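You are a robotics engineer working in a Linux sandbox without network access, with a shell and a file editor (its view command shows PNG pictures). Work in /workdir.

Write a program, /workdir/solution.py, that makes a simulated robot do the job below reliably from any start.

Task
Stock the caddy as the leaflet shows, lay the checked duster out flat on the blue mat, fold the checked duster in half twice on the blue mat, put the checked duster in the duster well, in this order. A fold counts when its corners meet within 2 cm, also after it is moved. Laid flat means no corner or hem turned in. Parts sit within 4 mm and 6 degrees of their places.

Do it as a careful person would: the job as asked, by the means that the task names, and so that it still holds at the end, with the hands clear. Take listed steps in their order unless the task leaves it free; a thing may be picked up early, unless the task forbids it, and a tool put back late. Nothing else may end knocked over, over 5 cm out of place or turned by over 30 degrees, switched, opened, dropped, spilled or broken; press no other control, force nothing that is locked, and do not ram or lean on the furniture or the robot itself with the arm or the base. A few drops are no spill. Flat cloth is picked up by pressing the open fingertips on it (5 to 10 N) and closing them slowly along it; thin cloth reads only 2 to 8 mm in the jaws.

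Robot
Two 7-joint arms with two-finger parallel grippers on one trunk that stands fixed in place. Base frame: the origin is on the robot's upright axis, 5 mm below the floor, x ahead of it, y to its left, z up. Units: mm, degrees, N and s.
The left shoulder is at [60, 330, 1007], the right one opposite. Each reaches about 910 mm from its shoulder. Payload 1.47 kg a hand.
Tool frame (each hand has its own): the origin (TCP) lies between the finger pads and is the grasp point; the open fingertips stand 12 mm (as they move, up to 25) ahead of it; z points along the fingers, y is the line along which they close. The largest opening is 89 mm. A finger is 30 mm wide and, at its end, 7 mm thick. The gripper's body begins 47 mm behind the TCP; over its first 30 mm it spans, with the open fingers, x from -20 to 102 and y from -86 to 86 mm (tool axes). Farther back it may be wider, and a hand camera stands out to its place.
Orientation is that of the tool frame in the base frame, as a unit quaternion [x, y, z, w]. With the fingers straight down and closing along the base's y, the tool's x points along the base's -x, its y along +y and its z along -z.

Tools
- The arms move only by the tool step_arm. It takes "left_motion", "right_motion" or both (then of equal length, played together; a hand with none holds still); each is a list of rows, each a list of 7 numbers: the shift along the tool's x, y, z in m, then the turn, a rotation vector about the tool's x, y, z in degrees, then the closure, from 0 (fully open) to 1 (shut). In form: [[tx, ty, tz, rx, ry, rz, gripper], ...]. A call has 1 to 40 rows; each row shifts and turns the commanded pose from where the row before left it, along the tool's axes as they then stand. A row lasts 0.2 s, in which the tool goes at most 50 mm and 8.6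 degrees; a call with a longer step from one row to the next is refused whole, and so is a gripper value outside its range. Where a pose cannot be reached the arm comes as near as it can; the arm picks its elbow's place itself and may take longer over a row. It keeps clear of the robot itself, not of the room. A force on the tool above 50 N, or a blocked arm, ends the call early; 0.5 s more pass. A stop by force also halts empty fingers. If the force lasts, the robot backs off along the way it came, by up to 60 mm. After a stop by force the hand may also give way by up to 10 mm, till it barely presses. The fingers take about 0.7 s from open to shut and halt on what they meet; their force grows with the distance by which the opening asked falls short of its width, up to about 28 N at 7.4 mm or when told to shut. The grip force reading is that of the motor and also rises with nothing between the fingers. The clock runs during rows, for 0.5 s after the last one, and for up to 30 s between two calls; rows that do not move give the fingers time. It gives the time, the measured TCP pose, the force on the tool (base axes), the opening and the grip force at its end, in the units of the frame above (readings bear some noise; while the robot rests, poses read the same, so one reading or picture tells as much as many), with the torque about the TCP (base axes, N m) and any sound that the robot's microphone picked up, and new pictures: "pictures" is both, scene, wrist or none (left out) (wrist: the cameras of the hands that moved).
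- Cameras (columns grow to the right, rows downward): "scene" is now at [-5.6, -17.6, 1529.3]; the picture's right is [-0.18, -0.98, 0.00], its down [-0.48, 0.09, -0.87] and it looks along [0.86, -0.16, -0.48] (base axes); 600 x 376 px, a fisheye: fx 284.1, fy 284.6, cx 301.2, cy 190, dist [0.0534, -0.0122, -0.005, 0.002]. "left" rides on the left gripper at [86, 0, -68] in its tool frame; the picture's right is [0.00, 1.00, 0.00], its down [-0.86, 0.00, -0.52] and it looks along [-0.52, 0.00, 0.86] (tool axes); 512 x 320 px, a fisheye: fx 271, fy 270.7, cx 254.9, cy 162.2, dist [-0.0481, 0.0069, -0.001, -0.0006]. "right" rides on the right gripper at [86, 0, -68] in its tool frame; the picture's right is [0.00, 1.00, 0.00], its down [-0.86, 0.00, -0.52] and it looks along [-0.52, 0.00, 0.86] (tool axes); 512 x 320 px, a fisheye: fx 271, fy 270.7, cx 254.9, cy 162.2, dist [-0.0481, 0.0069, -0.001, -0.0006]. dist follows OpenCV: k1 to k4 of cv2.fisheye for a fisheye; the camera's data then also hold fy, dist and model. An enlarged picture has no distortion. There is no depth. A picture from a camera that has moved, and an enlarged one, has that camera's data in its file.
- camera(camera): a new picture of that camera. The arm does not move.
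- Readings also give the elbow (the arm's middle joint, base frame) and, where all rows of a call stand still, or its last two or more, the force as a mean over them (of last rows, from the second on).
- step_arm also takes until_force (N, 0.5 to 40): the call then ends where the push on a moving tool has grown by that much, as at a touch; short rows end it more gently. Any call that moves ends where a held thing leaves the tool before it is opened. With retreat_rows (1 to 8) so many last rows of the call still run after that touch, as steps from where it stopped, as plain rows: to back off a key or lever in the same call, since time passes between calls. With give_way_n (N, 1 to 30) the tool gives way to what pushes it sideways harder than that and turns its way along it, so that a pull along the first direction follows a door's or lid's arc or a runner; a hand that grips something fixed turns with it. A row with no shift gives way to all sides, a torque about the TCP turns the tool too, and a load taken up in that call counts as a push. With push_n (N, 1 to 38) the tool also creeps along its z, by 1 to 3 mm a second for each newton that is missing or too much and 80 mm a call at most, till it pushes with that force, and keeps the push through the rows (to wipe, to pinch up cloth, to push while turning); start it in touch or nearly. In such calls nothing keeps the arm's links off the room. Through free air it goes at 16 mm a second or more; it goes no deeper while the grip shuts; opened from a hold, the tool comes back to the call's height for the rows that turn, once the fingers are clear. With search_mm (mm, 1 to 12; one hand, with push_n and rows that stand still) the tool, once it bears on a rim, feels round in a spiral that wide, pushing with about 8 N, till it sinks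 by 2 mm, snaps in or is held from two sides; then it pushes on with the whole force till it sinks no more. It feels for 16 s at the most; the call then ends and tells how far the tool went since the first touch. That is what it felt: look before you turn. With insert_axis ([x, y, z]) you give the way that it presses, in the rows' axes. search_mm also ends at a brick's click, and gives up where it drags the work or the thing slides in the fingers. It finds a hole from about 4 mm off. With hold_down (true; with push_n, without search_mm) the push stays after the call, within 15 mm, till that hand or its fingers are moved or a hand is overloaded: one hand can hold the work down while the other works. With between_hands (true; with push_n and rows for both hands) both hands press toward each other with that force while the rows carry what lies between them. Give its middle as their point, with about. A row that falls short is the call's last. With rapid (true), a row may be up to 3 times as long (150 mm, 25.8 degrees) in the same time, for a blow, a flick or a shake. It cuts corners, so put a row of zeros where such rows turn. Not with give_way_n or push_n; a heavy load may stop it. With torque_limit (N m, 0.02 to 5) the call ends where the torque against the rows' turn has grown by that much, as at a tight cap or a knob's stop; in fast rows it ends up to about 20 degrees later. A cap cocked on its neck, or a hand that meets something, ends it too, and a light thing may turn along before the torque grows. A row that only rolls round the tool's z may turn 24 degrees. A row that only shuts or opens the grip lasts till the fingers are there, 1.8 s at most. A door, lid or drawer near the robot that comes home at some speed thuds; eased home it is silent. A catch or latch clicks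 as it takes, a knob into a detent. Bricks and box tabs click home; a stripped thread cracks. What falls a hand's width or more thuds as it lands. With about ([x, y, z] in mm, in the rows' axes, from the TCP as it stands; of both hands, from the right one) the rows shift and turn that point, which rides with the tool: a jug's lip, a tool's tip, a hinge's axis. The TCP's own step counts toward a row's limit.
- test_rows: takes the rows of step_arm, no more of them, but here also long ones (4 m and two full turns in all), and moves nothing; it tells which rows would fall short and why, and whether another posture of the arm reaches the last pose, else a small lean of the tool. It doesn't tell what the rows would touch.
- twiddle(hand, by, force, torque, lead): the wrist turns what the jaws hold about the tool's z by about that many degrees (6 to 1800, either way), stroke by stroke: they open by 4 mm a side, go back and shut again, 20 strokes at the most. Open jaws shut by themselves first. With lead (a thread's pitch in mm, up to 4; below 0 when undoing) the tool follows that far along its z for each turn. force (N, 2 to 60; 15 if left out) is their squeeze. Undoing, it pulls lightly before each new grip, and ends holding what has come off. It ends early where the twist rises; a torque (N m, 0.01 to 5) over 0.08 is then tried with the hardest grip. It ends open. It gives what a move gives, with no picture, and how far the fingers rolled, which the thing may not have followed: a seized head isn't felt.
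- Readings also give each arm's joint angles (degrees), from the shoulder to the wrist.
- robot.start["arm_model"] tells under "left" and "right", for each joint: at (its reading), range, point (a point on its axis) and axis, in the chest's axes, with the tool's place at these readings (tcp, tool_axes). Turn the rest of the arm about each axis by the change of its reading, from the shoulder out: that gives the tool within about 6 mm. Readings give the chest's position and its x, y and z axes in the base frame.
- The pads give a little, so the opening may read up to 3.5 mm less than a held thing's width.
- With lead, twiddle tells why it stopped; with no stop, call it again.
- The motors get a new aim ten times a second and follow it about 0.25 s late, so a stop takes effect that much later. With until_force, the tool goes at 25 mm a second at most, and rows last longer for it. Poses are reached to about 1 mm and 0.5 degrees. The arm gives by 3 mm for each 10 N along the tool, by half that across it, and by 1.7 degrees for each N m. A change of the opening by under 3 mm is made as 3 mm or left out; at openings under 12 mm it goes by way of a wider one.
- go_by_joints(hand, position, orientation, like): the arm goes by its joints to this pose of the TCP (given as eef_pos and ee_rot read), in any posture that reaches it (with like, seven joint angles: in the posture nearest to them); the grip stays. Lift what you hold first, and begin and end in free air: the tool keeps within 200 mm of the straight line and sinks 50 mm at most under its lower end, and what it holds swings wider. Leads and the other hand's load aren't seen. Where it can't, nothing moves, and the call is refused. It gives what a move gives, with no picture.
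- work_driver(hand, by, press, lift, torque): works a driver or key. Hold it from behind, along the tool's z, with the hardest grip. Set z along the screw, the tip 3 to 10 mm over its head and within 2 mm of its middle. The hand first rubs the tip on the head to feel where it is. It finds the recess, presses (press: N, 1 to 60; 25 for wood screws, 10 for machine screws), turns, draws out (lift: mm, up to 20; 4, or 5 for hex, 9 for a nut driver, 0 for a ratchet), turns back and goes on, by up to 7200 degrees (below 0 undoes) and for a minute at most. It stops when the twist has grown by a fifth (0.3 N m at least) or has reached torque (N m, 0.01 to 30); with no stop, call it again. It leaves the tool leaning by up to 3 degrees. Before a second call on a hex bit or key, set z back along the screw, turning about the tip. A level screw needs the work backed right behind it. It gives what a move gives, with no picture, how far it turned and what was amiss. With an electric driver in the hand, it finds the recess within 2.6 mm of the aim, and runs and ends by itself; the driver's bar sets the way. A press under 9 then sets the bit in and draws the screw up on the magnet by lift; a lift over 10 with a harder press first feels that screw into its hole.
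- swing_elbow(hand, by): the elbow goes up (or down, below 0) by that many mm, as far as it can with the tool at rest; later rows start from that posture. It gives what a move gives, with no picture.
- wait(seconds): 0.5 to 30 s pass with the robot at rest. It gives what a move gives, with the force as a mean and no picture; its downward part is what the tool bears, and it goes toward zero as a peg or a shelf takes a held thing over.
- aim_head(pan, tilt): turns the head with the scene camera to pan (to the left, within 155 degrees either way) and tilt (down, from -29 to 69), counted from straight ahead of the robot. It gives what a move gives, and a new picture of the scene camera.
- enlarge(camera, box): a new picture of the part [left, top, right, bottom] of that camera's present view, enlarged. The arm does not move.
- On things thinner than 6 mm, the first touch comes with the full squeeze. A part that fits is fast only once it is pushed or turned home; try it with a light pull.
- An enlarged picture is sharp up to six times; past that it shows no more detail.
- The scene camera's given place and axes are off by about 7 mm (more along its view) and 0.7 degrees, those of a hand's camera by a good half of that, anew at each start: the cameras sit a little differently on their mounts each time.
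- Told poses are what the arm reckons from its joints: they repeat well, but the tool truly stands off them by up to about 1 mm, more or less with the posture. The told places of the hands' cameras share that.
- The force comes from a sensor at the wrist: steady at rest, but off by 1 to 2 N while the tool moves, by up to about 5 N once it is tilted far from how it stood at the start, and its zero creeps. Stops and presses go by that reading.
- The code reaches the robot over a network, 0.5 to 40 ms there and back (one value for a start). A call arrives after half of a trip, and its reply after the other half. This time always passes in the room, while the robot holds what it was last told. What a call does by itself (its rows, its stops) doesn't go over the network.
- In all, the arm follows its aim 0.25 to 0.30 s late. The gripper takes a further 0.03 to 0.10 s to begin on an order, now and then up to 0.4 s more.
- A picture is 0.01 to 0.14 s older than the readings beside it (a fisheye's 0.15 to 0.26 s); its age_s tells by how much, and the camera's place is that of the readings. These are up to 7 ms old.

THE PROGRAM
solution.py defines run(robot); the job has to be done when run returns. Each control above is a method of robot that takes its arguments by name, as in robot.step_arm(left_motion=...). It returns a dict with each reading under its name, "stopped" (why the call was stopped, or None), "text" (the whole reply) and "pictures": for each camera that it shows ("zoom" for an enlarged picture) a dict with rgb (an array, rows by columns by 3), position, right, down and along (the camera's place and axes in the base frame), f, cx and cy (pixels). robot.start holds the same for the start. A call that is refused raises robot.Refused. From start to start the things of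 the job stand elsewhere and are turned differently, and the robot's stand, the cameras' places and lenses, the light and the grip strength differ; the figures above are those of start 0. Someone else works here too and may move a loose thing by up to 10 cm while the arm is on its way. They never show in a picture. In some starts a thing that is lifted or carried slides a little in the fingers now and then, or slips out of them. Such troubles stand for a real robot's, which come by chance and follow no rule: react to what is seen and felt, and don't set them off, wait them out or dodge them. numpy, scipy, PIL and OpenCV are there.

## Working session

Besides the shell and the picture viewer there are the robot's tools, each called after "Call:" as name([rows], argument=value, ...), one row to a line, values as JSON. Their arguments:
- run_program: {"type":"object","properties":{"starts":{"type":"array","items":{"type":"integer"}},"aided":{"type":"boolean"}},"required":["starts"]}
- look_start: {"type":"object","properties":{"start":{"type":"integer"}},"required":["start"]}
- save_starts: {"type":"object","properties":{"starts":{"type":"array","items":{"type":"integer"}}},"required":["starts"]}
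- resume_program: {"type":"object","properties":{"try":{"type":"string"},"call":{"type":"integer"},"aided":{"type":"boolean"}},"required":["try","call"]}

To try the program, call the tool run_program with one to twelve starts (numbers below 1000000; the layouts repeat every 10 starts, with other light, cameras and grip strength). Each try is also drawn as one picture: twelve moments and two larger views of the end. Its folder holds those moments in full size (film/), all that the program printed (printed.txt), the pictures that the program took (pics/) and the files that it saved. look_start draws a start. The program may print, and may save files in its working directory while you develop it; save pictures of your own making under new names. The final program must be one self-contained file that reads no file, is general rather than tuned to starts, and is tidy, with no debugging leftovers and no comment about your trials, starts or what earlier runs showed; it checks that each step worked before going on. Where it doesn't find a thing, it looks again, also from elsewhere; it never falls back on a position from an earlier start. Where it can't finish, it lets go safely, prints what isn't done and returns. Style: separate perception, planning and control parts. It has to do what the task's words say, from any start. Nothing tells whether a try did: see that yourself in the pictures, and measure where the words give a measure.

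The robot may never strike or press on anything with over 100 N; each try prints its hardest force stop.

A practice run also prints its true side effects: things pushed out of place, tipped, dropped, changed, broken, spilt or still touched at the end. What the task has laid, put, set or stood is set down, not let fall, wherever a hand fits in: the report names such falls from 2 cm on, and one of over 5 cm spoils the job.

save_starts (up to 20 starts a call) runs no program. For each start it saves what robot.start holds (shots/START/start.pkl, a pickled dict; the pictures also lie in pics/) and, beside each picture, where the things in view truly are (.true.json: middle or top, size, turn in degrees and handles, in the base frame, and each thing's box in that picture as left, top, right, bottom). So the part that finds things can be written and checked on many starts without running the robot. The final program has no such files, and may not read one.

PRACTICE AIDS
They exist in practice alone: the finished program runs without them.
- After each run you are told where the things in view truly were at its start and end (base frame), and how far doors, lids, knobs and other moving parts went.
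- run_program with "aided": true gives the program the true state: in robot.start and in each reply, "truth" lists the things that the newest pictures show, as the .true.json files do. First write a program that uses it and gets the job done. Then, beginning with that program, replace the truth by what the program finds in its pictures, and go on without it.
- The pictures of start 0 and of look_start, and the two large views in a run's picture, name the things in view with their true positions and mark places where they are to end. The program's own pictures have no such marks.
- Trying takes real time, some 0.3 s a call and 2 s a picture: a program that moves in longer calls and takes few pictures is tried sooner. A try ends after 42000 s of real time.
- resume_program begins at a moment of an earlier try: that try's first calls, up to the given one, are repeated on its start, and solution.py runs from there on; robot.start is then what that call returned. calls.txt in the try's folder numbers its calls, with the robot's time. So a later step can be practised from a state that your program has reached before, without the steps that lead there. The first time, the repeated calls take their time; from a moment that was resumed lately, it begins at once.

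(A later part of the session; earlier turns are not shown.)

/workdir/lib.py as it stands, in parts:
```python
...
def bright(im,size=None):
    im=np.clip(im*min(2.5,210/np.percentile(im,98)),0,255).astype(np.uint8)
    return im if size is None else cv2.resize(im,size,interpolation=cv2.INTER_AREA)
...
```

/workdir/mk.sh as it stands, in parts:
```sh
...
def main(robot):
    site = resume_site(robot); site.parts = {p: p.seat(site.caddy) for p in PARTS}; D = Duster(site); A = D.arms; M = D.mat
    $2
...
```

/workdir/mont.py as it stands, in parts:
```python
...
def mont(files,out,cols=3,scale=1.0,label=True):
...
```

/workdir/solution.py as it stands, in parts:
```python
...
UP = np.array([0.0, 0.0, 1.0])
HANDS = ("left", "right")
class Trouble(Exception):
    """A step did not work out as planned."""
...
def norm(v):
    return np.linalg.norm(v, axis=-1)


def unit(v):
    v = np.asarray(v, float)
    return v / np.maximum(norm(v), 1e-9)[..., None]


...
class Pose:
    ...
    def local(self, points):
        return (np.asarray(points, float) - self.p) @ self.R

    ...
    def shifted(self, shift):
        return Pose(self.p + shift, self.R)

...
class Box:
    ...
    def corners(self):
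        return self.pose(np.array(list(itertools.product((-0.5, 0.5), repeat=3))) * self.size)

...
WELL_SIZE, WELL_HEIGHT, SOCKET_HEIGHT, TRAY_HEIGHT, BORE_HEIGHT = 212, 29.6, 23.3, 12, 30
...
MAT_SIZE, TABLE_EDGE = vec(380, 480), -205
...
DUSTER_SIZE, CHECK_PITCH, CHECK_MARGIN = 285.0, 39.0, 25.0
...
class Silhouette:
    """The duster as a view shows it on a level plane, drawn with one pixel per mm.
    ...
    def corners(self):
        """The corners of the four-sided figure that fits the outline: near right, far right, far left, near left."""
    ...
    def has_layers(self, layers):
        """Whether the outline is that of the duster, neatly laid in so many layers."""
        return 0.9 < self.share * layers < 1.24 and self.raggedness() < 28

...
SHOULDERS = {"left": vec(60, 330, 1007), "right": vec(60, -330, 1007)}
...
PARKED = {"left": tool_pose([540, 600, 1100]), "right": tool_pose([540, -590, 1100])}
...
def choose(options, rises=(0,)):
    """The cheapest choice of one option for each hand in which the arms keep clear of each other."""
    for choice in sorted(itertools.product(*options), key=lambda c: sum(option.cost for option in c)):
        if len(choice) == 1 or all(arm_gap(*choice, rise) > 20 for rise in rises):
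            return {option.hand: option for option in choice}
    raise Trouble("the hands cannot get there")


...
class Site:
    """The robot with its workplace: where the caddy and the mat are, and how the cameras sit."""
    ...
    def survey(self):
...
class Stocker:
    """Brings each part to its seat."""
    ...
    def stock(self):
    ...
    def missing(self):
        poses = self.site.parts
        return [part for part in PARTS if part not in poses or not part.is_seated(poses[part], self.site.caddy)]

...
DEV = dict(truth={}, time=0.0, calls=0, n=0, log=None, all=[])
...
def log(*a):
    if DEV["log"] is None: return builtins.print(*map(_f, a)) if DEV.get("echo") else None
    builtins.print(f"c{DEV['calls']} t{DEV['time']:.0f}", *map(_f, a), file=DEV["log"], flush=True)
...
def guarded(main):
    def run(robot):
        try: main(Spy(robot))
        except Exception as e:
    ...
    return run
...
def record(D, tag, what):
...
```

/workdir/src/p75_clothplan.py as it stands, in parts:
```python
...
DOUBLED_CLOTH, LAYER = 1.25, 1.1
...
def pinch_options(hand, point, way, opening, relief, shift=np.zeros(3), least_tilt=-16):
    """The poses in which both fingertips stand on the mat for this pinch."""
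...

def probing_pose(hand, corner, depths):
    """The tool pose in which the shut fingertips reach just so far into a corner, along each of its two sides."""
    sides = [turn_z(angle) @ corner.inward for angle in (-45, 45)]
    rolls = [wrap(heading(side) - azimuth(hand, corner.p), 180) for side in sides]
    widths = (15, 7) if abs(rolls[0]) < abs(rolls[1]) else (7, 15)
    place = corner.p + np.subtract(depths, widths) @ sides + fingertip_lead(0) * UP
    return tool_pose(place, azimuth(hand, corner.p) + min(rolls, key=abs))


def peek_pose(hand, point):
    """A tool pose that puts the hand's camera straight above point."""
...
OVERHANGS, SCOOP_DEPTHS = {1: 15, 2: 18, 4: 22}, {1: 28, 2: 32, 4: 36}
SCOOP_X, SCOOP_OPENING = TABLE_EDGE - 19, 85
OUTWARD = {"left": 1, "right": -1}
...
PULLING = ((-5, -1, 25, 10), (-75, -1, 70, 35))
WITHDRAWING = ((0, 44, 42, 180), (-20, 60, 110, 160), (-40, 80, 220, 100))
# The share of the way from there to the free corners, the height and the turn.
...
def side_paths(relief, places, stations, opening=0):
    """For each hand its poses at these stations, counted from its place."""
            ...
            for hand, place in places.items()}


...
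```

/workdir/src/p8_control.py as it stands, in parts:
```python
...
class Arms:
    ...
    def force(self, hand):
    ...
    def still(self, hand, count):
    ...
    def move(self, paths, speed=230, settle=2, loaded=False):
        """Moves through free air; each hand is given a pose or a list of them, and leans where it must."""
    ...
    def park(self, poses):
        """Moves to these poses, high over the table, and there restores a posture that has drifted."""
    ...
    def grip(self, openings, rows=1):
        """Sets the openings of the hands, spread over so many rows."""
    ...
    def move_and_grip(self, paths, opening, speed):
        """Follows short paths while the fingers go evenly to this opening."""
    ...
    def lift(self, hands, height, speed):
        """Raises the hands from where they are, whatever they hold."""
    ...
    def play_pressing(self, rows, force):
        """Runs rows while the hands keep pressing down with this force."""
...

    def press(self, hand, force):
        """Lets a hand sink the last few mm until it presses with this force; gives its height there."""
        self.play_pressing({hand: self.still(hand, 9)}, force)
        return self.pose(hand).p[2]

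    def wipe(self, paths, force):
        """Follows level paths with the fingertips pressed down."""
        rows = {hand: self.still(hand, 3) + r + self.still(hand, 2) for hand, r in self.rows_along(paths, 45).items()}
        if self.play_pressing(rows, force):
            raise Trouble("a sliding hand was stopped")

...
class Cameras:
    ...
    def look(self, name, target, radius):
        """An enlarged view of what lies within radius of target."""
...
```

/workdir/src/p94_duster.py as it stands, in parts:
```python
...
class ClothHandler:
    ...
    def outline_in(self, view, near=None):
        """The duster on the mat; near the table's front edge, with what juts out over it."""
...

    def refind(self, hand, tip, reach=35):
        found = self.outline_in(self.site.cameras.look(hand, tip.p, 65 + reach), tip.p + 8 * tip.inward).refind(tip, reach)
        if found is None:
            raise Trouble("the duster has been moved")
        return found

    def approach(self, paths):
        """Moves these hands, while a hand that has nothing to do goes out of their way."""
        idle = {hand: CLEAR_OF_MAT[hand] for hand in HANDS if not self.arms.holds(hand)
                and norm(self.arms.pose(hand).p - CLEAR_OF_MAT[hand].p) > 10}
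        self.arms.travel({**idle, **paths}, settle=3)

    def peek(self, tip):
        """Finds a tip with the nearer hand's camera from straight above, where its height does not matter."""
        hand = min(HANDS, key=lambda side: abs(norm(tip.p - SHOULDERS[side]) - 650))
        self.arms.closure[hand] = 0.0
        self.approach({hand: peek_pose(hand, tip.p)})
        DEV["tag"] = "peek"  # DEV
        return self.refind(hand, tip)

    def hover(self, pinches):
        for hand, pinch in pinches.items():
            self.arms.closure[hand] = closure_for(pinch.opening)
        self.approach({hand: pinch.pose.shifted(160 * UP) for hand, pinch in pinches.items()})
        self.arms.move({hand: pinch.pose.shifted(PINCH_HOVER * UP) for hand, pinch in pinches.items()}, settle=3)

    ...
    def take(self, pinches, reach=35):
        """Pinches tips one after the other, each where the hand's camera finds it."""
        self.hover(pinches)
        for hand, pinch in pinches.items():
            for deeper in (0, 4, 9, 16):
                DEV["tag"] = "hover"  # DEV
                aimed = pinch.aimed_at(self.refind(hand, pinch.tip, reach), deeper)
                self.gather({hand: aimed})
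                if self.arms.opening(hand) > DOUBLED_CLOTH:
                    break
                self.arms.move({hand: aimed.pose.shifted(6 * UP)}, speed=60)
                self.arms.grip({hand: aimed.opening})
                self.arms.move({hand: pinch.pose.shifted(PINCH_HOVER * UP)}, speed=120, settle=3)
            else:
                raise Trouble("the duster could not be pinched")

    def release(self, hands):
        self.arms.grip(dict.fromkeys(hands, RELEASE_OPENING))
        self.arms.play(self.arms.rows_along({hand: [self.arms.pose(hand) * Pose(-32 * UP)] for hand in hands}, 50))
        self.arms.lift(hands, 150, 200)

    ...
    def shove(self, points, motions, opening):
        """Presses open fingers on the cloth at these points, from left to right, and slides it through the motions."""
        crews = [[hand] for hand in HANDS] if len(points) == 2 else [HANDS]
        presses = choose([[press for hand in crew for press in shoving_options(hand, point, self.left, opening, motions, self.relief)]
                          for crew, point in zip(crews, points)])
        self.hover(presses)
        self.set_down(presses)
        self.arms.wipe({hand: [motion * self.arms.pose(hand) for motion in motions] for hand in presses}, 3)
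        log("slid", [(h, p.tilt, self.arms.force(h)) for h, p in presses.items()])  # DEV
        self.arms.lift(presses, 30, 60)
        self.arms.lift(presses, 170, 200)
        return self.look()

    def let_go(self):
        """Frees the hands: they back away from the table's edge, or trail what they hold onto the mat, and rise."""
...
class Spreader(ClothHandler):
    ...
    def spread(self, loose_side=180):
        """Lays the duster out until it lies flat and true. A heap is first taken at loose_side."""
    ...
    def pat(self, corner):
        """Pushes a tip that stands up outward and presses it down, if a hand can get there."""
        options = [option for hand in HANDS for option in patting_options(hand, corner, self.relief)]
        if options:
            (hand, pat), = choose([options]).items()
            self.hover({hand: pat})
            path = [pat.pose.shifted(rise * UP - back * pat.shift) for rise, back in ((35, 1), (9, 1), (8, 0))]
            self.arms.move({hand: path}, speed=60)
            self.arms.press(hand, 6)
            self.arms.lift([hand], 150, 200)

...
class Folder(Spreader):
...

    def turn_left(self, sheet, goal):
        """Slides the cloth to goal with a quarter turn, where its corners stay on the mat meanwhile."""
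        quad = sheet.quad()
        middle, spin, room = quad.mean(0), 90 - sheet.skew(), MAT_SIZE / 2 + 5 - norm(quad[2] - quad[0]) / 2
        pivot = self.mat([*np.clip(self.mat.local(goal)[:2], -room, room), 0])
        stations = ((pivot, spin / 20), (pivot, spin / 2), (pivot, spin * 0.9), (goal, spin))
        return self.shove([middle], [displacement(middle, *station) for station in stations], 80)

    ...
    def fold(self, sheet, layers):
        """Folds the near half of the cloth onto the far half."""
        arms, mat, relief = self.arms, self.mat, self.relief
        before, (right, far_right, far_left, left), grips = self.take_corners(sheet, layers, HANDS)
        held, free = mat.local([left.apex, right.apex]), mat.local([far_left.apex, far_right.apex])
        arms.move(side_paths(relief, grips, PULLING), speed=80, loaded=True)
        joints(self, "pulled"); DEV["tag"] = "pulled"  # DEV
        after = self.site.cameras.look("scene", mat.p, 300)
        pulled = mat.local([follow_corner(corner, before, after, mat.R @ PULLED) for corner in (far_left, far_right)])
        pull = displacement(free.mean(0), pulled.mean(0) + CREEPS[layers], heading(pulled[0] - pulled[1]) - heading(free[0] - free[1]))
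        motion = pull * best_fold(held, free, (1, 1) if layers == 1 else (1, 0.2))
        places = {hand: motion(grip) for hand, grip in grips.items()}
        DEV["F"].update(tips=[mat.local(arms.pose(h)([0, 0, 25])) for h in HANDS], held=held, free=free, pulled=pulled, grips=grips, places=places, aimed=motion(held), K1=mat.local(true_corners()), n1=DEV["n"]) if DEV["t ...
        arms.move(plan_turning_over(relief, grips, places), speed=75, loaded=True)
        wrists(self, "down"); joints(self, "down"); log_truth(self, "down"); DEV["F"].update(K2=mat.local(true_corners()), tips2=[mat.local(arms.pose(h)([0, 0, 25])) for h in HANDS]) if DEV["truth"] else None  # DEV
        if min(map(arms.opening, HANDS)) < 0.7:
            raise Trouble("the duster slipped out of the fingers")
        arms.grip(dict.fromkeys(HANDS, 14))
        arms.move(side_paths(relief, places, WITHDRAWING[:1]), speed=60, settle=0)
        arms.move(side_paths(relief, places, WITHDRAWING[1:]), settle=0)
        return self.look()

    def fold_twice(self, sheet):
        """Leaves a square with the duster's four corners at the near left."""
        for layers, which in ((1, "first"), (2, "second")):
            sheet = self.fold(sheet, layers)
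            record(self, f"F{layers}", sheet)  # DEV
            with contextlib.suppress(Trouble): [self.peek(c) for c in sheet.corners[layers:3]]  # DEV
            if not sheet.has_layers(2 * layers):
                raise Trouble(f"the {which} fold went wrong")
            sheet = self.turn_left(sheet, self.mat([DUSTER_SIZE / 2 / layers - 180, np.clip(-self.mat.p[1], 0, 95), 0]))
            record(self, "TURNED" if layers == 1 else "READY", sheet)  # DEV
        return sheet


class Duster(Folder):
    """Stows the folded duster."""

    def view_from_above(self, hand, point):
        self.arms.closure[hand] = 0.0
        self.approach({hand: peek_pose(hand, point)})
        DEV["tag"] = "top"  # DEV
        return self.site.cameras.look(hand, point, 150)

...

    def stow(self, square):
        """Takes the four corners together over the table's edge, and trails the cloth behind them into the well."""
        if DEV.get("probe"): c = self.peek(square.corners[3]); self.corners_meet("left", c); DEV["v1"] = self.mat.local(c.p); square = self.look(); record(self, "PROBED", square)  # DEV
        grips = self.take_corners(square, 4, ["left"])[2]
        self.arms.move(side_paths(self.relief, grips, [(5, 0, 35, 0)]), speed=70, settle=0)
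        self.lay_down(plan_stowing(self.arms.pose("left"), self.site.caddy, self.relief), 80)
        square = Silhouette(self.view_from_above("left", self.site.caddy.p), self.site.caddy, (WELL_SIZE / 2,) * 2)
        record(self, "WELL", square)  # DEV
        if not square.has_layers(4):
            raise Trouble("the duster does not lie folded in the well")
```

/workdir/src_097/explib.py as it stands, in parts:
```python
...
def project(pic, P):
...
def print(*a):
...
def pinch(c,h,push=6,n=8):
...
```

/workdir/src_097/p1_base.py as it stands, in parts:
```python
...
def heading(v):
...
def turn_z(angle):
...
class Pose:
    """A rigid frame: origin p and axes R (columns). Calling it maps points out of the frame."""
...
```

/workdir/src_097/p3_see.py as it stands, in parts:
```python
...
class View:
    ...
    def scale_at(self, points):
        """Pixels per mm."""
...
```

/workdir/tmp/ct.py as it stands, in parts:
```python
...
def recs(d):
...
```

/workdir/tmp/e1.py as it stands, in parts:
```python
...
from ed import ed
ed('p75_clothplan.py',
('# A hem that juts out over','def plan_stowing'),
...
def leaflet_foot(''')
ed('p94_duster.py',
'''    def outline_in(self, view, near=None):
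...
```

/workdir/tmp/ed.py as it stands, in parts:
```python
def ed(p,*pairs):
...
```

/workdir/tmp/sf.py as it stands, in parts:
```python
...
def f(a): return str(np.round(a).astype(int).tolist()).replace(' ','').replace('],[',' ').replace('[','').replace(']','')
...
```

View /workdir/tmp/a.png

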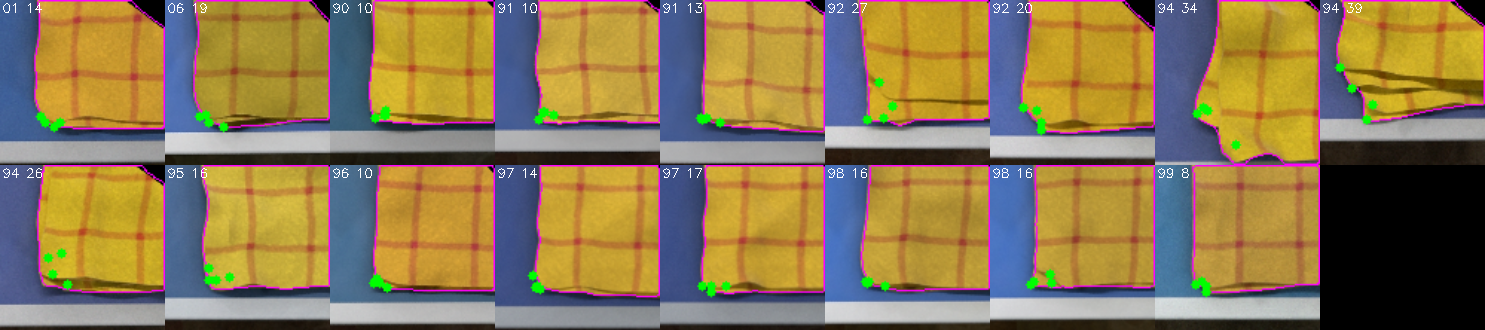

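```bash
cd /workdir && cat src/p92_stock.py | grep -v "# DEV"
```

```text
# ======================================================================================
# The job: stocking the caddy
# ======================================================================================

OVER_ALL_PARTS, TRIES_PER_PART = 160, 9
TILE_PLACES = (70, -230, 370, -500)


class Stocker:
    """Brings each part to its seat."""

    def __init__(self, site):
        self.site, self.arms, self.cameras = site, site.arms, site.cameras
        self.tiles = {}

    def stock(self):
        tries = dict.fromkeys(PARTS, 0)
        self.take_stock()
        while part := next((part for part in self.missing() if tries[part] < TRIES_PER_PART), None):
            tries[part] += 1
            try:
                self.bring(part)
            except Trouble:
                self.let_go()
            self.take_stock()

    def missing(self):
        poses = self.site.parts
        return [part for part in PARTS if part not in poses or not part.is_seated(poses[part], self.site.caddy)]

    def tile(self, y):
        if y not in self.tiles:
            self.tiles[y] = self.cameras.look("scene", self.site.caddy([-60, y, 20]), 280)
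        return self.tiles[y]

    def take_stock(self):
        """Looks from the head where the caddy and all parts are now."""
        site = self.site
        self.arms.park(PARKED)
        self.tiles.clear()
        site.follow_caddy(self.tile(TILE_PLACES[0]))
        for part in PARTS:
            self.look_for(part, ((self.tile(y), propped) for propped in (False, True) for y in TILE_PLACES))

    def look_for(self, part, searches):
        """Goes through the searches until one shows the part for sure, and notes its likeliest pose."""
        site, best = self.site, (LIKELY, None)
        for view, propped in searches:
            score, pose = self.find(part, [view], propped)
            if score > best[0] and view.within(view.project(part.box(pose).corners())).all():
                best = score, pose
                if score > SURE or part.is_seated(pose, site.caddy):
                    break
        site.parts.pop(part, None)
        if best[1]:
            site.parts[part] = best[1]

    def find(self, part, views, propped):
        site = self.site
        hints = part.usual_poses(site.caddy) + [pose for known, pose in site.parts.items() if known is part]
        return find_part(part, views, hints, site.relief(without=part, margin=0), site.obstacles(without=part), propped)

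    def sweep(self):
        """Searches with the hands' cameras, which see behind what hides a part from the head."""
        for hand, spots in (("left", ((-150, 0), (50, 0), (50, 280), (-150, 280))), ("right", ((-150, -260), (30, -260)))):
            for spot in spots:
                place = self.site.caddy([*spot, 0])
                self.arms.travel({hand: tool_pose(place + [-40, 0, OVER_ALL_PARTS + 60], 0, (15, 0))}, settle=3)
                view = self.cameras.look(hand, place, 220)
                yield from ((view, propped) for propped in (False, True))
            self.arms.park(PARKED)

    def bring(self, part):
        """Moves a part to its seat, or to where it can be gripped better."""
        if part not in self.site.parts:
            self.look_for(part, self.sweep())
            self.arms.park(PARKED)
        if part not in self.site.parts:
            raise Trouble(f"the {part.name} is not to be seen")
        relief = self.site.relief(without=part, margin=0)
        transfer = self.inspect(part, relief)
        hold = self.pick(part, transfer)
        ends = transfer.pick, transfer.place
        level = carrying_height(transfer.hand, part, transfer.grasp, ends, relief)
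        self.arms.move({transfer.hand: [*(Pose(at_height(end.p, level), end.R) for end in ends),
                                        transfer.place.shifted((part.mouth + STRAIGHT_RISE) * UP)]}, speed=110, settle=3)
        self.put(part, transfer, hold, relief)
        self.site.parts[part] = transfer.goal

    def inspect(self, part, relief):
        """Looks at the part from two sides, one of them close above, and plans its transfer."""
        site, place, best = self.site, self.site.parts[part].p, (0.0, None)
        draft = plan_stocking(part, site.parts[part], site.caddy, relief)
        hand, views = draft.hand, [self.cameras.look("scene", place, 130)]
        self.arms.closure[hand] = 0.0
        for spin in (0, -np.copysign(100, wrist_roll(hand, draft.pick))):
            yaw = tool_coordinates(hand, draft.pick)[3] + spin
            above = tool_pose(at_height(place, site.caddy.p[2] + OVER_ALL_PARTS), yaw)
            self.arms.travel({hand: [above.shifted(40 * UP), above]}, settle=3)
            views.append(self.cameras.look(hand, place, 120))
            best = max(best, self.find(part, views[-2:], propped=bool(spin)), key=lambda found: found[0])
            if best[0] > SURE:
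                break
        if best[0] < LIKELY:
            raise Trouble(f"the {part.name} is not where it was")
        site.parts[part] = best[1]
        transfer = plan_stocking(part, best[1], site.caddy, relief)
        if transfer.hand != hand:
            self.arms.park(PARKED)
        return transfer

    def pick(self, part, transfer):
        """Grips the part and lifts it; gives its presumed pose in the tool's frame."""
        arms, hand, pose, width = self.arms, transfer.hand, transfer.pick, transfer.grasp.width
        arms.closure[hand] = closure_for(width + PICK_SLACK)
        arms.move({hand: Pose(at_height(pose.p, self.site.caddy.p[2] + OVER_ALL_PARTS), pose.R)})
        arms.touch(hand, [within_reach(hand, pose.shifted(rise * UP)) for rise in (STRAIGHT_RISE, 0)], 4)
        if norm(arms.pose(hand).p - pose.p) > 4:
            raise Trouble("something is in the fingers' way")
        arms.grip({hand: width - part.squeeze}, rows=4)
        hold = transfer.grasp.tool.inverse().shifted(arms.pose(hand).local(pose.p) * (1, 0, 1))
        arms.move({hand: pose.shifted(STRAIGHT_RISE * UP)}, speed=45, settle=0)
        if abs(arms.opening(hand) - width + 1) > 3.5:
            raise Trouble(f"the {part.name} is not between the fingers")
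        return hold

    def put(self, part, transfer, hold, relief):
        """Sets the part down as it sits in the jaws by now; if it does not go home, it goes into the well."""
        arms, hand, width = self.arms, transfer.hand, transfer.grasp.width
        goal = transfer.place * transfer.grasp.tool.inverse()
        for attempt in range(3):
            sure, hold = self.check_hold(part, hand, hold)
            place = goal * hold.inverse()
            if not (sure and has_room(hand, place.shifted(2 * UP), width, RELEASE_SLACK, relief)):
                break
            above = within_reach(hand, place.shifted((part.mouth + 8) * UP))
            arms.touch(hand, above, 5)
            if self.lower(hand, place, feel=attempt > 0):
                return self.release(hand)
            arms.move({hand: above.shifted(10 * UP)}, speed=45, settle=3)
        self.set_aside(hand, resting_place(hand, part, hold, width, self.site.caddy, relief))

    def check_hold(self, part, hand, hold):
        """Whether the hand's camera shows how the part sits, and its pose in the tool's frame: hold, unless it has slid."""
        tool = self.arms.pose(hand)
        score, seen = held_part(part, self.cameras.look(hand, tool(hold.p), 85), tool, hold, self.site.obstacles(part))
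        return score > 0.45, seen if norm(part.box(seen).corners() - part.box(hold).corners()).max() > 2.5 else hold

    def lower(self, hand, place, feel):
        """Lowers the held part gently, and may feel for the opening; tells whether it got all the way down."""
        arms = self.arms
        for force, speed in ((4, 12), (8, 6)):
            arms.touch(hand, place.shifted(-UP), force, speed)
            if arms.pose(hand).p[2] <= place.p[2] + 4:
                return True
        if feel:
            arms.play({hand: arms.still(hand, 8)}, push_n=8, search_mm=4, insert_axis=(-arms.pose(hand).R[2]).tolist())
        return arms.pose(hand).p[2] <= place.p[2] + 6

    def set_aside(self, hand, place):
        level = self.site.caddy.p[2] + OVER_ALL_PARTS + 70
        self.arms.move({hand: [Pose(at_height(pose.p, level), pose.R) for pose in (self.arms.pose(hand), place)]}, speed=110)
        self.arms.touch(hand, within_reach(hand, place), 3)
        self.release(hand)

    def release(self, hand):
        arms = self.arms
        arms.grip({hand: arms.opening(hand) + RELEASE_SLACK + 1}, rows=3)
        arms.lift([hand], STRAIGHT_RISE, 45)
        arms.lift([hand], max(self.site.caddy.p[2] + OVER_ALL_PARTS + 20 - arms.pose(hand).p[2], 1), 150)

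    def let_go(self):
        """Frees the hands after a mishap: what one still holds is put into the well."""
        arms = self.arms
        for hand in HANDS:
            if arms.opening(hand) > MAX_OPENING * (1 - arms.closure[hand]) + 1.5:
                with contextlib.suppress(Trouble):
                    self.set_aside(hand, tool_pose(self.site.caddy([0, 0, 25]), tool_coordinates(hand, arms.pose(hand))[3]))
            if arms.pose(hand).p[2] < self.site.caddy.p[2] + OVER_ALL_PARTS:
                self.release(hand)
```

```bash
cd /workdir && cat > src/p96_run.py <<'E'


# ======================================================================================
# The job: all of it
# ======================================================================================

STEPS = ("stocking the caddy", "laying the duster out flat", "folding it twice", "putting it in the well")
DUSTER_TRIES = 4


class Job:
    """Takes the steps in their order, and keeps the list of those that are not done."""

    def __init__(self, robot):
        self.site, self.to_do, self.handler = Site(robot), STEPS, None
        DEV["site"] = self.site  # DEV

    def work(self):
        self.site.survey()
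        self.stock_caddy()
        log("STOCKED")  # DEV
        self.tidy_duster()
        # The parts are looked over once more, as the duster has passed close by them.
        self.to_do = STEPS[:1]
        self.stock_caddy()

    def stock_caddy(self):
        stocker = self.handler = Stocker(self.site)
        stocker.stock()
        if stocker.missing():
            raise Trouble("not in place: " + ", ".join(part.name for part in stocker.missing()))

    def tidy_duster(self):
        """Whatever goes wrong with the duster, it is laid out anew."""
        duster = self.handler = Stower(self.site)
        for attempt in range(DUSTER_TRIES):
            try:
                self.to_do = STEPS[1:]
                sheet = duster.spread(-45 if attempt else 180)
                self.to_do = STEPS[2:]
                square = duster.fold_twice(sheet)
                self.to_do = STEPS[3:]
                return duster.stow(square)
            except Trouble:
                log("TROUBLE!", traceback.format_exc().splitlines()[-1])  # DEV
                if attempt == DUSTER_TRIES - 1:
                    raise
                duster.let_go()

    def clear_hands(self, after_mishap):
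        if after_mishap and self.handler:
            self.handler.let_go()
        self.site.arms.closure.update(dict.fromkeys(HANDS, 0.0))
        self.site.arms.park(PARKED)


def run(robot):
    job, mishap = Job(robot), False
    try:
        job.work()
    except Exception as trouble:
        log(traceback.format_exc())  # DEV
        mishap = True
        print(f"Not done: {', '.join(job.to_do)} ({trouble}).")
    with contextlib.suppress(Trouble, robot.Refused):
        job.clear_hands(mishap)
E
cat > tmp/e2.py <<'E'
import sys; sys.path.insert(0,'/workdir/tmp')
from ed import ed
ed('p94_duster.py','''        arms.grip(dict.fromkeys(HANDS, 14))
        arms.move(side_paths(relief, places, WITHDRAWING[:1]), speed=60, settle=0)
        arms.move(side_paths(relief, places, WITHDRAWING[1:]), settle=0)
        return self.look()
''','''        arms.move_and_grip(side_paths(relief, places, WITHDRAWING[:1], SIDE_RELEASE), SIDE_RELEASE, 20)
        arms.move(side_paths(relief, places, WITHDRAWING[1:2], SIDE_RELEASE), speed=60, settle=0)
        arms.move(side_paths(relief, places, WITHDRAWING[2:], SIDE_RELEASE), settle=0)
        return self.look()

    def press_crease(self, sheet):
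        """Presses both ends of the near side down, so that no loop stands there."""
        right, _, _, left = sheet.quad()
        along = unit(left - right)
        presses = choose([pinch_options(hand, end - OUTWARD[hand] * 48 * along + 10 * np.cross(along, UP), along, 60, self.relief)
                          for hand, end in zip(HANDS, (left, right))])
        self.hover(presses)
        self.arms.move({hand: press.pose.shifted(22 * UP) for hand, press in presses.items()}, speed=90)
        self.arms.press(HANDS, 6, rows=16)
        self.rise(HANDS)
        return self.look()

    def corners_meet(self, square):
        """Whether no corner juts out of the stack, and the fingertips feel all its layers within 2 cm of its point."""
        corner, heights = self.peek(square.corners[3]), []
        self.arms.closure["left"] = 1.0
        self.approach({"left": probing_pose("left", corner, 45).shifted(60 * UP)})
        for depth in (45, 17):
            pose = probing_pose("left", corner, depth)
            self.arms.move({"left": [pose.shifted(rise * UP) for rise in (35, 12)]}, speed=90, settle=1)
            self.arms.press(["left"], 5)
            heights.append(self.arms.pose("left").p[2])
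            self.arms.lift(["left"], 30, 60)
        self.arms.lift(["left"], 150, 200)
        DEV["probes"] = heights; DEV["v1"] = self.mat.local(corner.p); log("CHECK", heights[1] - heights[0], round(corner.bluntness), round(corner.lopsidedness))  # DEV
        return max(corner.bluntness, abs(corner.lopsidedness)) < 13 and heights[1] > heights[0] - LAYER / 2
''',
('        for layers, which in','class Duster'),'''        strip = self.fold(sheet, 1)
        record(self, "F1", strip)  # DEV
        if not strip.has_layers(2):
            raise Trouble("the first fold went wrong")
        strip = self.turn_left(self.press_crease(strip), DUSTER_SIZE)
        record(self, "TURNED", strip)  # DEV
        square = self.fold(strip, 2)
        record(self, "F2", square)  # DEV
        if not (square.has_layers(4) and self.corners_meet(self.turn_left(square, DUSTER_SIZE / 2))):
            raise Trouble("the duster's corners do not meet")
        return self.look()


''',
('class Duster(Folder)','    def stow'),'''class Stower(Folder):
    """Stows the folded duster."""

''',
('        if DEV.get("probe")','        grips = self.take_corners'),'        record(self, "PROBED", square)  # DEV\n',
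'''        square = Silhouette(self.view_from_above("left", self.site.caddy.p), self.site.caddy, (WELL_SIZE / 2,) * 2)
''','''        square = Silhouette(self.view_from_above("left", self.site.caddy.p, 150), self.site.caddy, (WELL_SIZE / 2,) * 2)
''',
('    def refind(self, hand','    def approach'),'''    def refind(self, view, tip, reach):
        found = self.outline_in(view, tip.p + 8 * tip.inward).refind(tip, reach)
        if found is None:
            raise Trouble("the duster has been moved")
        return found

''',
('    def peek(self, tip)','    def hover'),'''    def view_from_above(self, hand, point, radius):
        self.arms.closure[hand] = 0.0
        self.approach({hand: peek_pose(hand, point)})
        DEV["tag"] = "peek"  # DEV
        return self.site.cameras.look(hand, point, radius)

    def peek(self, tip):
        """Finds a tip with the nearer hand's camera from straight above, where its height does not matter."""
        hand = min(HANDS, key=lambda side: abs(norm(tip.p - SHOULDERS[side]) - 650))
        return self.refind(self.view_from_above(hand, tip.p, 100), tip, 35)

''',
'self.refind(hand, pinch.tip, reach), deeper)','self.refind(view, pinch.tip, reach), deeper)',
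'''                DEV["tag"] = "hover"  # DEV
''','''                DEV["tag"] = "hover"  # DEV
                view = self.site.cameras.look(hand, pinch.tip.p, 65 + reach)
''',
'''        self.arms.lift(presses, 30, 60)
        self.arms.lift(presses, 170, 200)
''','''        self.rise(presses)
''',
'''    def release(self, hands):''','''    def rise(self, hands):
        self.arms.lift(hands, 30, 60)
        self.arms.lift(hands, 170, 200)

    def release(self, hands):''',
'self.arms.press(hand, 6)','self.arms.press([hand], 6)',
'''    def turn_left(self, sheet, goal):
        """Slides the cloth to goal with a quarter turn, where its corners stay on the mat meanwhile."""
        quad = sheet.quad()
''','''    def turn_left(self, sheet, width):
        """Slides cloth of this width to the mat's front with a quarter turn, during which it stays on the mat."""
        quad, goal = sheet.quad(), self.mat([width / 2 - 180, np.clip(-self.mat.p[1], 0, 95), 0])
''')
ed('p8_control.py',('    def press(self, hand','    def wipe'),'''    def press(self, hands, force, rows=9):
        """Lets the hands sink the last few mm until they press with this force."""
        self.play_pressing({hand: self.still(hand, rows) for hand in hands}, force)

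''')
ed('p75_clothplan.py','SCOOP_X, SCOOP_OPENING = TABLE_EDGE - 19, 85','SCOOP_X, SCOOP_OPENING, SIDE_RELEASE = TABLE_EDGE - 19, 85, 30',
'WITHDRAWING = ((0, 44, 42, 180),','WITHDRAWING = ((0, 4, 11, 180), (0, 48, 37, 180),',
'def probing_pose(hand, corner, depths)','def probing_pose(hand, corner, depth)','np.subtract(depths, widths)','np.subtract(depth, widths)')
E
python3 tmp/e2.py; sed -i 's/D = Duster(site)/D = Stower(site)/' mk.sh; cat > exp/f5.py <<'E'
_run = run
def main(robot):
    DEV["shots"] = ("shut",); _run(robot); log("DONE")
run = guarded(main)
E
./build.sh final && python3 -m pyflakes solution.py 2>&1 | head; ./mk.sh exp/none.py 'D.stow(D.fold_twice(D.look()))'
```

```text
2625 solution.py
python3.13: No module named pyflakes
```

Call:
resume_program(try="097_start92", call=291, aided=true)

```text
start 92: the program ran to its end; ended at 902 s after 160 calls; force stops 0; side effects: none; picture: runs/103_start92/film.png
truly, at the start (base frame, mm): chalk carton middle [508.0, 498.0, 799.0], turned -104.0 degrees; chalk carton middle [542.0, 382.0, 799.0], turned -88.0 degrees; chalk carton middle [544.0, 294.0, 799.0], turned -88.0 degrees; chalk carton middle [547.0, 206.0, 799.0], turned -88.0 degrees; board rubber middle [548.0, -2.0, 773.0], turned -35.0 degrees; chalk holder middle [704.0, 40.0, 809.0], turned -88.0 degrees; checked duster middle [769.0, -246.0, 761.0], its own corners [[739.0, -202.0, 747.0], [676.0, -229.0, 758.0], [813.0, -377.0, 747.0], [809.0, -207.0, 748.0]], 30% lying open; blue mat top [699.0, -234.0, 746.0], turned -88.0 degrees; duster well top [720.0, 196.0, 762.0], turned -88.0 degrees; caddy kit board middle [670.0, 265.0, 763.0], turned -88.0 degrees; blackboard caddy middle [718.0, 267.0,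 774.0], turned -88.0 degrees
truly, at the end (base frame, mm): chalk carton middle [739.0, 411.0, 804.0], turned -88.0 degrees; chalk carton middle [635.0, 407.0, 804.0], turned -88.0 degrees; chalk carton middle [687.0, 410.0, 804.0], turned -89.0 degrees; board rubber middle [762.0, 334.0, 780.0], turned -88.0 degrees; chalk holder middle [648.0, 331.0, 816.0], turned -59.0 degrees; checked duster middle [745.0, 184.0, 766.0], its own corners [[809.0, 253.0, 763.0], [790.0, 245.0, 770.0], [802.0, 261.0, 770.0], [810.0, 254.0, 764.0]], 25% lying open; blue mat top [699.0, -234.0, 746.0], turned -88.0 degrees; duster well top [720.0, 196.0, 762.0], turned -88.0 degrees; caddy kit board middle [670.0, 265.0, 763.0], turned -88.0 degrees; blackboard caddy middle [718.0, 267.0, 774.0], turned -88.0 degrees; school t-shirt middle [960.0, 219.0, 781.0], its own corners (two of the hem, then the upper outer ends) [[880.0, 221.0, 748.0], [955.0, 241.0, 747.0], [980.0, 121.0, 747.0], [898.0, 290.0, 749.0]], the middle of its top edge [1054.0, 169.0, 748.0], 17% lying open
```

```bash
cd /workdir && d=$(ls -d runs/* | tail -1); echo $d; grep -E "CHECK|firmed|RESULT|Err|Troub| off " $d/log.txt | tail -12 | cut -c1-200; python3 tmp/sf.py ${d#runs/}
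```

```text
runs/103_start92
c48 t668 RESULT F1 17.00 
c65 t707 RESULT TURNED 16.00 
c66 t711    off left [ 471.9 -172.7  863.   -50.7   12.7  -15.5] 3.93 0.52 142.12 [31.20 30.60 21.70 102.70 -20.50 30.10 13.40] []
c105 t793 RESULT F2 21.00 
c124 t830 CHECK 0.60 4 3
c126 t834 RESULT PROBED 22.00 
c160 t902 RESULT WELL 23.00 [[126,484,17],[107,476,24],[120,492,24],[127,485,18]] open 0.25 top 35
92 F1 5 1.9 1.9 peek 1,2 -4,0 |jaw -8,-4 -12,11 |rel 10,6 10,-10 |trk -4,1 4,-2 |moved -3,-1 3,-2 |aimed 5,10 0,-5 |ERR 12,12,3 -7,-1,1
92 F2 17 2.5 2.5 peek -2,0 10,-10 |jaw -15,-2 -19,-19 |rel 18,6 11,6 |trk 3,-7 3,-1 |moved -7,2 -1,2 |aimed 2,4 2,4 |ERR 7,12,10 -9,-12,9
```

```bash
cd /workdir && cat > tmp/rl.py <<'E'
import sys; sys.path.insert(0,'/workdir/tmp')
from sf import *
# u: outward across first crease (F1's +x), v: outward along it.  layers bottom..top after F2: farLow farUp nearUp nearLow
rows=[]
for d in sorted(sum((glob.glob(f'/workdir/runs/{a}*') for a in sys.argv[1].split(',')),[])):
    R=recs(d)
    for i,r in enumerate(R):
        if r['tag']!='F1': continue
        nxt={}
        for q in R[i+1:]:
            if q['tag'] in('F1','FLAT'): break
            nxt[q['tag']]=q
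        if 'F2' not in nxt: continue
        K1=r['F']['K1']; o=np.argsort(K1[:,0]); held,free=o[:2],o[2:]; held=held[np.argsort(-K1[held,1])]; free=free[np.argsort(-K1[free,1])]
        order=[free[1],held[1],held[0],free[0]]
        A=r['K'][order]; a=np.array([(A[1]-A[0])*[1,-1,1],A[2]-A[3]])
        uv=lambda K:K[order][:,[1,0,2]]
        B=uv(nxt['F2']['F']['K0']); b=np.array([B[1]-B[0],(B[2]-B[3])*[1,-1,1]])
        g=lambda C:np.array([C[1]-C[0],C[2]-C[3],(C[2]+C[3]-C[0]-C[1])/2])
        c=g(uv(nxt['F2']['K']))
        p=g(nxt['PROBED']['K'][order]*[-1,1,1]) if 'PROBED' in nxt else c*np.nan
        if 'WELL' in nxt:
            W=nxt['WELL']; q=W['seen']; w=(W['K'][order])@turn_z(heading(W['K'].mean(0)-q.mean(0))-45); w=g(w[:,[1,0,2]]); dw=norm(W['K'][:,None]-W['K']).max()
        else: w=c*np.nan; dw=np.nan
        rows.append((a,b-a,c[:2]-b,c[2:],p-c,w-p,w))
        if len(sys.argv)<3: print(d[-3:],'F1',f(a[:,:2]),'|turn',f((b-a)[:,:2]),'|fold',f((c[:2]-b)[:,:2]),'|aim',f(c[2:]),'|stow',f(np.nan_to_num(w-p)),'|end',f(np.nan_to_num(w)),np.round(dw))
for k,n in enumerate(('F1','turn','fold','aim','turn2','stow','end')): X=np.array([r[k] for r in rows]); print(n,np.nanmedian(X,0).round(1).tolist(),'+-',np.nanstd(X,0).round(1).tolist())
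E
python3 tmp/rl.py 097,103
```

```text
101 F1 -1,11 -2,-8 |turn 1,-1 1,-1 |fold 0,-1 7,1 |aim -2,2,2 |stow 0,-5,0 -4,10,-3 4,-5,2 |end 0,5,0 2,1,-2 3,-1,3 6.0
106 F1 -9,13 4,-4 |turn 1,0 0,-3 |fold -1,0 3,0 |aim -2,5,0 |stow 2,-2,2 -8,12,-2 1,-4,2 |end -6,10,-1 -4,6,-1 0,3,1 13.0
t90 F1 1,0 11,-4 |turn 0,-1 -1,1 |fold -1,1 -3,0 |aim -1,5,2 |stow 2,-3,-3 -2,4,-1 4,-8,2 |end 2,-4,-1 3,11,-6 3,-5,4 14.0
t91 F1 -1,-6 5,11 |turn 1,-1 -1,-1 |fold 0,0 2,-7 |aim 0,6,2 |stow -2,2,0 -1,5,0 3,-9,1 |end -1,-4,1 3,8,-3 4,-4,3 11.0
t91 F1 -1,-14 -1,2 |turn 1,-1 -1,0 |fold 2,1 4,-4 |aim -3,5,7 |stow 3,2,-2 1,10,1 1,-12,4 |end 6,-10,-4 1,13,-1 0,-8,8 21.0
t92 F1 -6,0 24,8 |turn -1,0 -1,0 |fold 0,-4 3,2 |aim -10,9,6 |stow 0,-4,0 -3,3,1 1,-6,2 |end -8,-9,2 23,11,0 -7,3,7 25.0
t92 F1 -10,7 5,-5 |turn 0,2 1,0 |fold 0,2 1,-1 |aim 5,-3,3 |stow -2,-4,3 5,10,-5 0,-6,1 |end -12,8,0 18,7,-11 4,-11,8 22.0
t94 F1 3,-10 -5,11 |turn 0,-1 1,-2 |fold 0,8 -8,16 |aim 11,-9,5 |stow -2,1,3 5,9,9 9,-10,-4 |end 0,-2,4 -16,35,8 23,-18,0 48.0
t94 F1 -5,-4 15,-10 |turn 0,0 1,1 |fold -2,-1 -2,2 |aim -26,11,-2 |stow 0,0,0 0,0,0 0,0,0 |end 0,0,0 0,0,0 0,0,0 nan
t94 F1 7,6 -6,-8 |turn 0,-1 0,-1 |fold -10,9 10,2 |aim -9,6,6 |stow -1,1,0 -2,6,-4 4,-5,0 |end -8,11,8 -5,-3,0 -12,-2,9 23.0
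t95 F1 -7,5 -5,3 |turn 0,-1 -1,0 |fold 0,0 1,-1 |aim 5,-1,2 |stow 2,-3,1 -6,-9,1 5,2,-2 |end -5,3,1 -3,5,0 8,-2,0 14.0
t96 F1 3,-5 3,6 |turn 0,0 0,0 |fold -2,0 3,-3 |aim -6,5,4 |stow -2,3,0 0,4,0 1,-5,1 |end 1,-2,1 3,6,-3 -2,0,4 8.0
t97 F1 6,-9 -2,-1 |turn 0,-1 1,3 |fold 2,4 1,-6 |aim 4,-4,4 |stow 1,-2,0 -3,5,2 -1,-3,-1 |end 9,-5,4 -2,2,-4 5,-6,5 16.0
t97 F1 -2,10 -4,-4 |turn 1,-1 1,0 |fold 1,1 7,-4 |aim 0,7,2 |stow 5,-6,1 -4,8,-2 4,-8,0 |end 4,4,3 0,1,-2 6,0,4 10.0
t98 F1 -6,10 -4,5 |turn 0,0 0,2 |fold 3,0 7,-7 |aim -2,6,6 |stow 2,-2,1 0,6,0 2,-4,0 |end -1,9,3 1,5,-5 1,3,5 11.0
t98 F1 -3,11 5,16 |turn 0,0 -1,1 |fold 1,1 5,-4 |aim -4,2,8 |stow 3,-5,0 -2,0,-3 3,-7,0 |end 2,7,3 5,13,-9 1,-5,7 18.0
t99 F1 -3,-2 -2,-4 |turn 2,-1 2,0 |fold 2,-1 7,-4 |aim 1,1,1 |stow 2,-4,-2 -4,8,-3 3,-7,0 |end 4,-6,-1 1,1,-2 6,-5,0 12.0
t92 F1 -7,1 12,12 |turn 0,-1 -2,0 |fold 1,-6 7,-1 |aim 0,-1,10 |stow 8,7,0 -4,1,1 0,-12,0 |end 1,1,1 15,14,0 1,-13,6 23.0
F1 [[-2.3, 0.4, 1.5], [1.0, 0.5, 2.0]] +- [[4.8, 7.9, 5.9], [8.0, 7.7, 3.0]]
turn [[0.0, -1.0, 0.0], [-0.0, -0.0, 0.5]] +- [[0.7, 0.8, 0.6], [1.1, 1.3, 2.6]]
fold [[0.0, 0.0, 0.0], [3.5, -1.0, -1.5]] +- [[2.7, 3.4, 4.2], [4.3, 5.0, 5.1]]
aim [[-1.2, 4.9, 3.2]] +- [[7.4, 4.9, 2.8]]
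turn2 [[-0.0, 0.5, 0.0], [-1.8, 0.9, -2.0], [1.4, 0.6, -0.8]] +- [[1.5, 1.3, 1.3], [3.8, 3.7, 2.6], [2.4, 2.1, 1.8]]
stow [[1.6, -2.3, 0.0], [-2.3, 6.0, 0.0], [2.6, -6.5, 0.5]] +- [[2.6, 3.4, 1.6], [3.3, 4.9, 3.1], [2.4, 3.4, 1.9]]
end [[0.3, 1.1, 1.0], [0.9, 5.7, -2.0], [2.9, -3.8, 4.5]] +- [[5.3, 6.6, 2.6], [8.7, 8.3, 4.0], [7.0, 5.7, 2.8]]
```

```bash
cd /workdir && cat > tmp/rl2.py <<'E'
import sys; sys.path.insert(0,'/workdir/tmp')
from sf import *
rows=[]; ims=[]
for d in sorted(sum((glob.glob(f'/workdir/runs/{a}*') for a in sys.argv[1].split(',')),[])):
    R=recs(d); run=os.path.basename(d)
    for i,r in enumerate(R):
        if r['tag']!='WELL': continue
        F1=[q for q in R[:i] if q['tag']=='F1'][-1]; P=[q for q in R[:i] if q['tag']=='PROBED'][-1]
        K1=F1['F']['K1']; o=np.argsort(K1[:,0]); held,free=o[:2],o[2:]; held=held[np.argsort(-K1[held,1])]; free=free[np.argsort(-K1[free,1])]
        order=[free[1],held[1],held[0],free[0]]; z=lambda a:(a-a[0])[1:]
        a=z(P['K'][order]*[-1,1,1]); b=z(r['F']['K0'][order]*[-1,1,1]); T=[]
        for n in (r['n']-2,r['n']-1):
            v=lv(run,n); H=Pose(*v.d['hands']['left'][:2]); t=H.local(tk(v)[order]); T.append(t[:,[0,2,1]]*[1,-1,np.sign(H.R[2,1]) if n==r['n']-2 else sg]); sg=np.sign(H.R[2,1]) if n==r['n']-2 else sg
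        q=r['seen']; w=(r['K'][order])@turn_z(heading(r['K'].mean(0)-q.mean(0))-45); w=z(w[:,[1,0,2]])
        rows.append((b-a,z(T[0])-b,z(T[1])-z(T[0]),w-z(T[1]),w-a)); print(d[-3:],*[f(x[:,:2])+' |' for x in rows[-1]],f(T[1][0]))
        for n in (r['n']-2,r['n']-1,r['n']):
            v=lv(run,n); K=tk(v); c=v.project(K.mean(0)); h=int(60*v.scale_at(K.mean(0))); im=bright(v.img).copy()
            for k in K: cv2.circle(im,tuple(int(x) for x in v.project(k)),max(1,h//50),(0,255,0),-1)
            ims.append(cv2.resize(cv2.getRectSubPix(im,(2*h,2*h),tuple(map(float,c))),(160,160),interpolation=cv2.INTER_AREA))
for k,n in enumerate(('push','scoop','trail','release','all')): X=np.array([r[k] for r in rows]); print(n,np.median(X,0).round().tolist(),'+-',np.std(X,0).round().tolist())
mont(ims[:27],'/workdir/tmp/a.png',9)
E
python3 tmp/rl2.py 097,103
```

```text
101 0,0 0,1 0,0 | 0,-1 -7,2 4,4 | -2,0 -2,-2 -1,-2 | 2,-3 11,-4 4,-14 | 0,-5 2,-3 6,-13 | -3,1,-2
106 5,0 4,0 5,-1 | 13,6 3,7 8,9 | -1,1 -3,0 -2,-1 | -15,-9 -6,-7 -6,-19 | 2,-2 -2,1 6,-11 | -10,-15,-2
t90 0,0 0,0 0,0 | 0,2 -2,5 7,8 | -1,-1 -2,-1 -4,-2 | 3,-4 8,-12 3,-17 | 2,-3 4,-8 6,-11 | 1,6,-3
t91 2,1 1,1 3,0 | -6,2 -8,5 -3,5 | 0,0 -3,-1 -3,-2 | 2,-1 12,-10 6,-13 | -2,2 1,-6 2,-11 | 4,7,-1
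t91 -5,-1 3,1 3,0 | -2,2 -5,3 -4,6 | -2,-1 -3,-1 -4,-3 | 12,1 7,-9 6,-19 | 3,2 2,-6 2,-16 | 1,13,-1
t92 3,1 6,1 9,0 | 10,0 -9,3 38,1 | 0,0 -1,-1 -3,-2 | -12,-6 3,-10 -42,-9 | 0,-4 -1,-7 2,-10 | 3,-1,-1
t92 0,-2 2,0 4,-1 | 23,2 -11,3 21,2 | 2,-1 -1,1 -3,-2 | -26,-3 12,-8 -25,-12 | -2,-4 2,-3 -3,-13 | 5,11,-1
t94 -1,0 2,-1 -5,-6 | -3,1 -13,2 -40,2 | 0,-2 -3,-3 1,-1 | 2,2 25,-3 50,-9 | -2,1 11,-5 6,-14 | 8,9,-1
t94 2,0 1,2 1,1 | 17,4 39,8 35,9 | -5,2 -1,-1 -4,-2 | -15,-5 -37,-11 -28,-17 | -1,1 2,-2 4,-8 | -8,-5,-1
t95 1,-1 0,0 1,0 | 13,1 -2,1 -5,14 | -4,-2 -5,-1 -4,-2 | -8,-1 10,-4 18,-6 | 2,-3 3,-4 10,6 | 1,8,-2
t96 -1,1 1,1 2,1 | -4,0 0,3 4,4 | -2,-2 -1,-1 -2,-2 | 5,4 -1,-5 -4,-8 | -2,3 -1,-2 0,-5 | 0,9,-2
t97 1,0 1,0 6,-1 | -16,2 -22,2 -25,4 | -3,-2 -3,-2 -3,-3 | 20,-2 22,-2 24,-8 | 1,-2 -2,-2 2,-6 | 8,14,-1
t97 3,-1 3,0 2,0 | -3,4 -9,4 -1,5 | -1,-3 -3,-2 -2,-3 | 5,-6 13,-9 9,-17 | 5,-6 5,-7 8,-15 | -1,-7,-1
t98 2,-1 3,0 5,-1 | 4,2 0,3 -1,4 | -1,0 -3,-2 -4,-2 | -3,-3 3,-3 3,-8 | 2,-2 3,-2 3,-8 | -1,1,-2
t98 4,-1 4,-1 8,-1 | -4,1 -8,2 1,2 | -1,-1 -2,-3 -2,-2 | 4,-4 9,-7 -2,-8 | 3,-5 3,-9 5,-9 | 2,-1,-1
t99 -1,-1 1,-1 0,-2 | -5,1 -14,2 -5,4 | -1,-1 -2,-1 -3,-1 | 8,-2 17,-5 14,-14 | 2,-4 2,-5 6,-13 | -1,12,-2
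t92 3,0 4,0 5,0 | 13,10 -16,9 23,20 | -10,-1 -1,-8 -7,-20 | 2,-2 14,-9 -16,-9 | 8,7 2,-7 6,-8 | 7,12,-1
push [[1.0, -0.0, 2.0], [2.0, 0.0, 2.0], [3.0, -0.0, 3.0]] +- [[2.0, 1.0, 4.0], [2.0, 1.0, 3.0], [3.0, 2.0, 5.0]]
scoop [[-0.0, 2.0, -3.0], [-8.0, 3.0, -3.0], [1.0, 4.0, -6.0]] +- [[10.0, 3.0, 4.0], [13.0, 2.0, 5.0], [19.0, 5.0, 5.0]]
trail [[-1.0, -1.0, 0.0], [-2.0, -1.0, -0.0], [-3.0, -2.0, -0.0]] +- [[2.0, 1.0, 1.0], [1.0, 2.0, 1.0], [2.0, 4.0, 0.0]]
release [[2.0, -3.0, 0.0], [10.0, -7.0, 2.0], [3.0, -12.0, 3.0]] +- [[11.0, 3.0, 2.0], [13.0, 3.0, 3.0], [21.0, 4.0, 4.0]]
all [[2.0, -2.0, 0.0], [2.0, -5.0, 0.0], [5.0, -11.0, 1.0]] +- [[3.0, 3.0, 2.0], [3.0, 3.0, 2.0], [3.0, 5.0, 3.0]]
```

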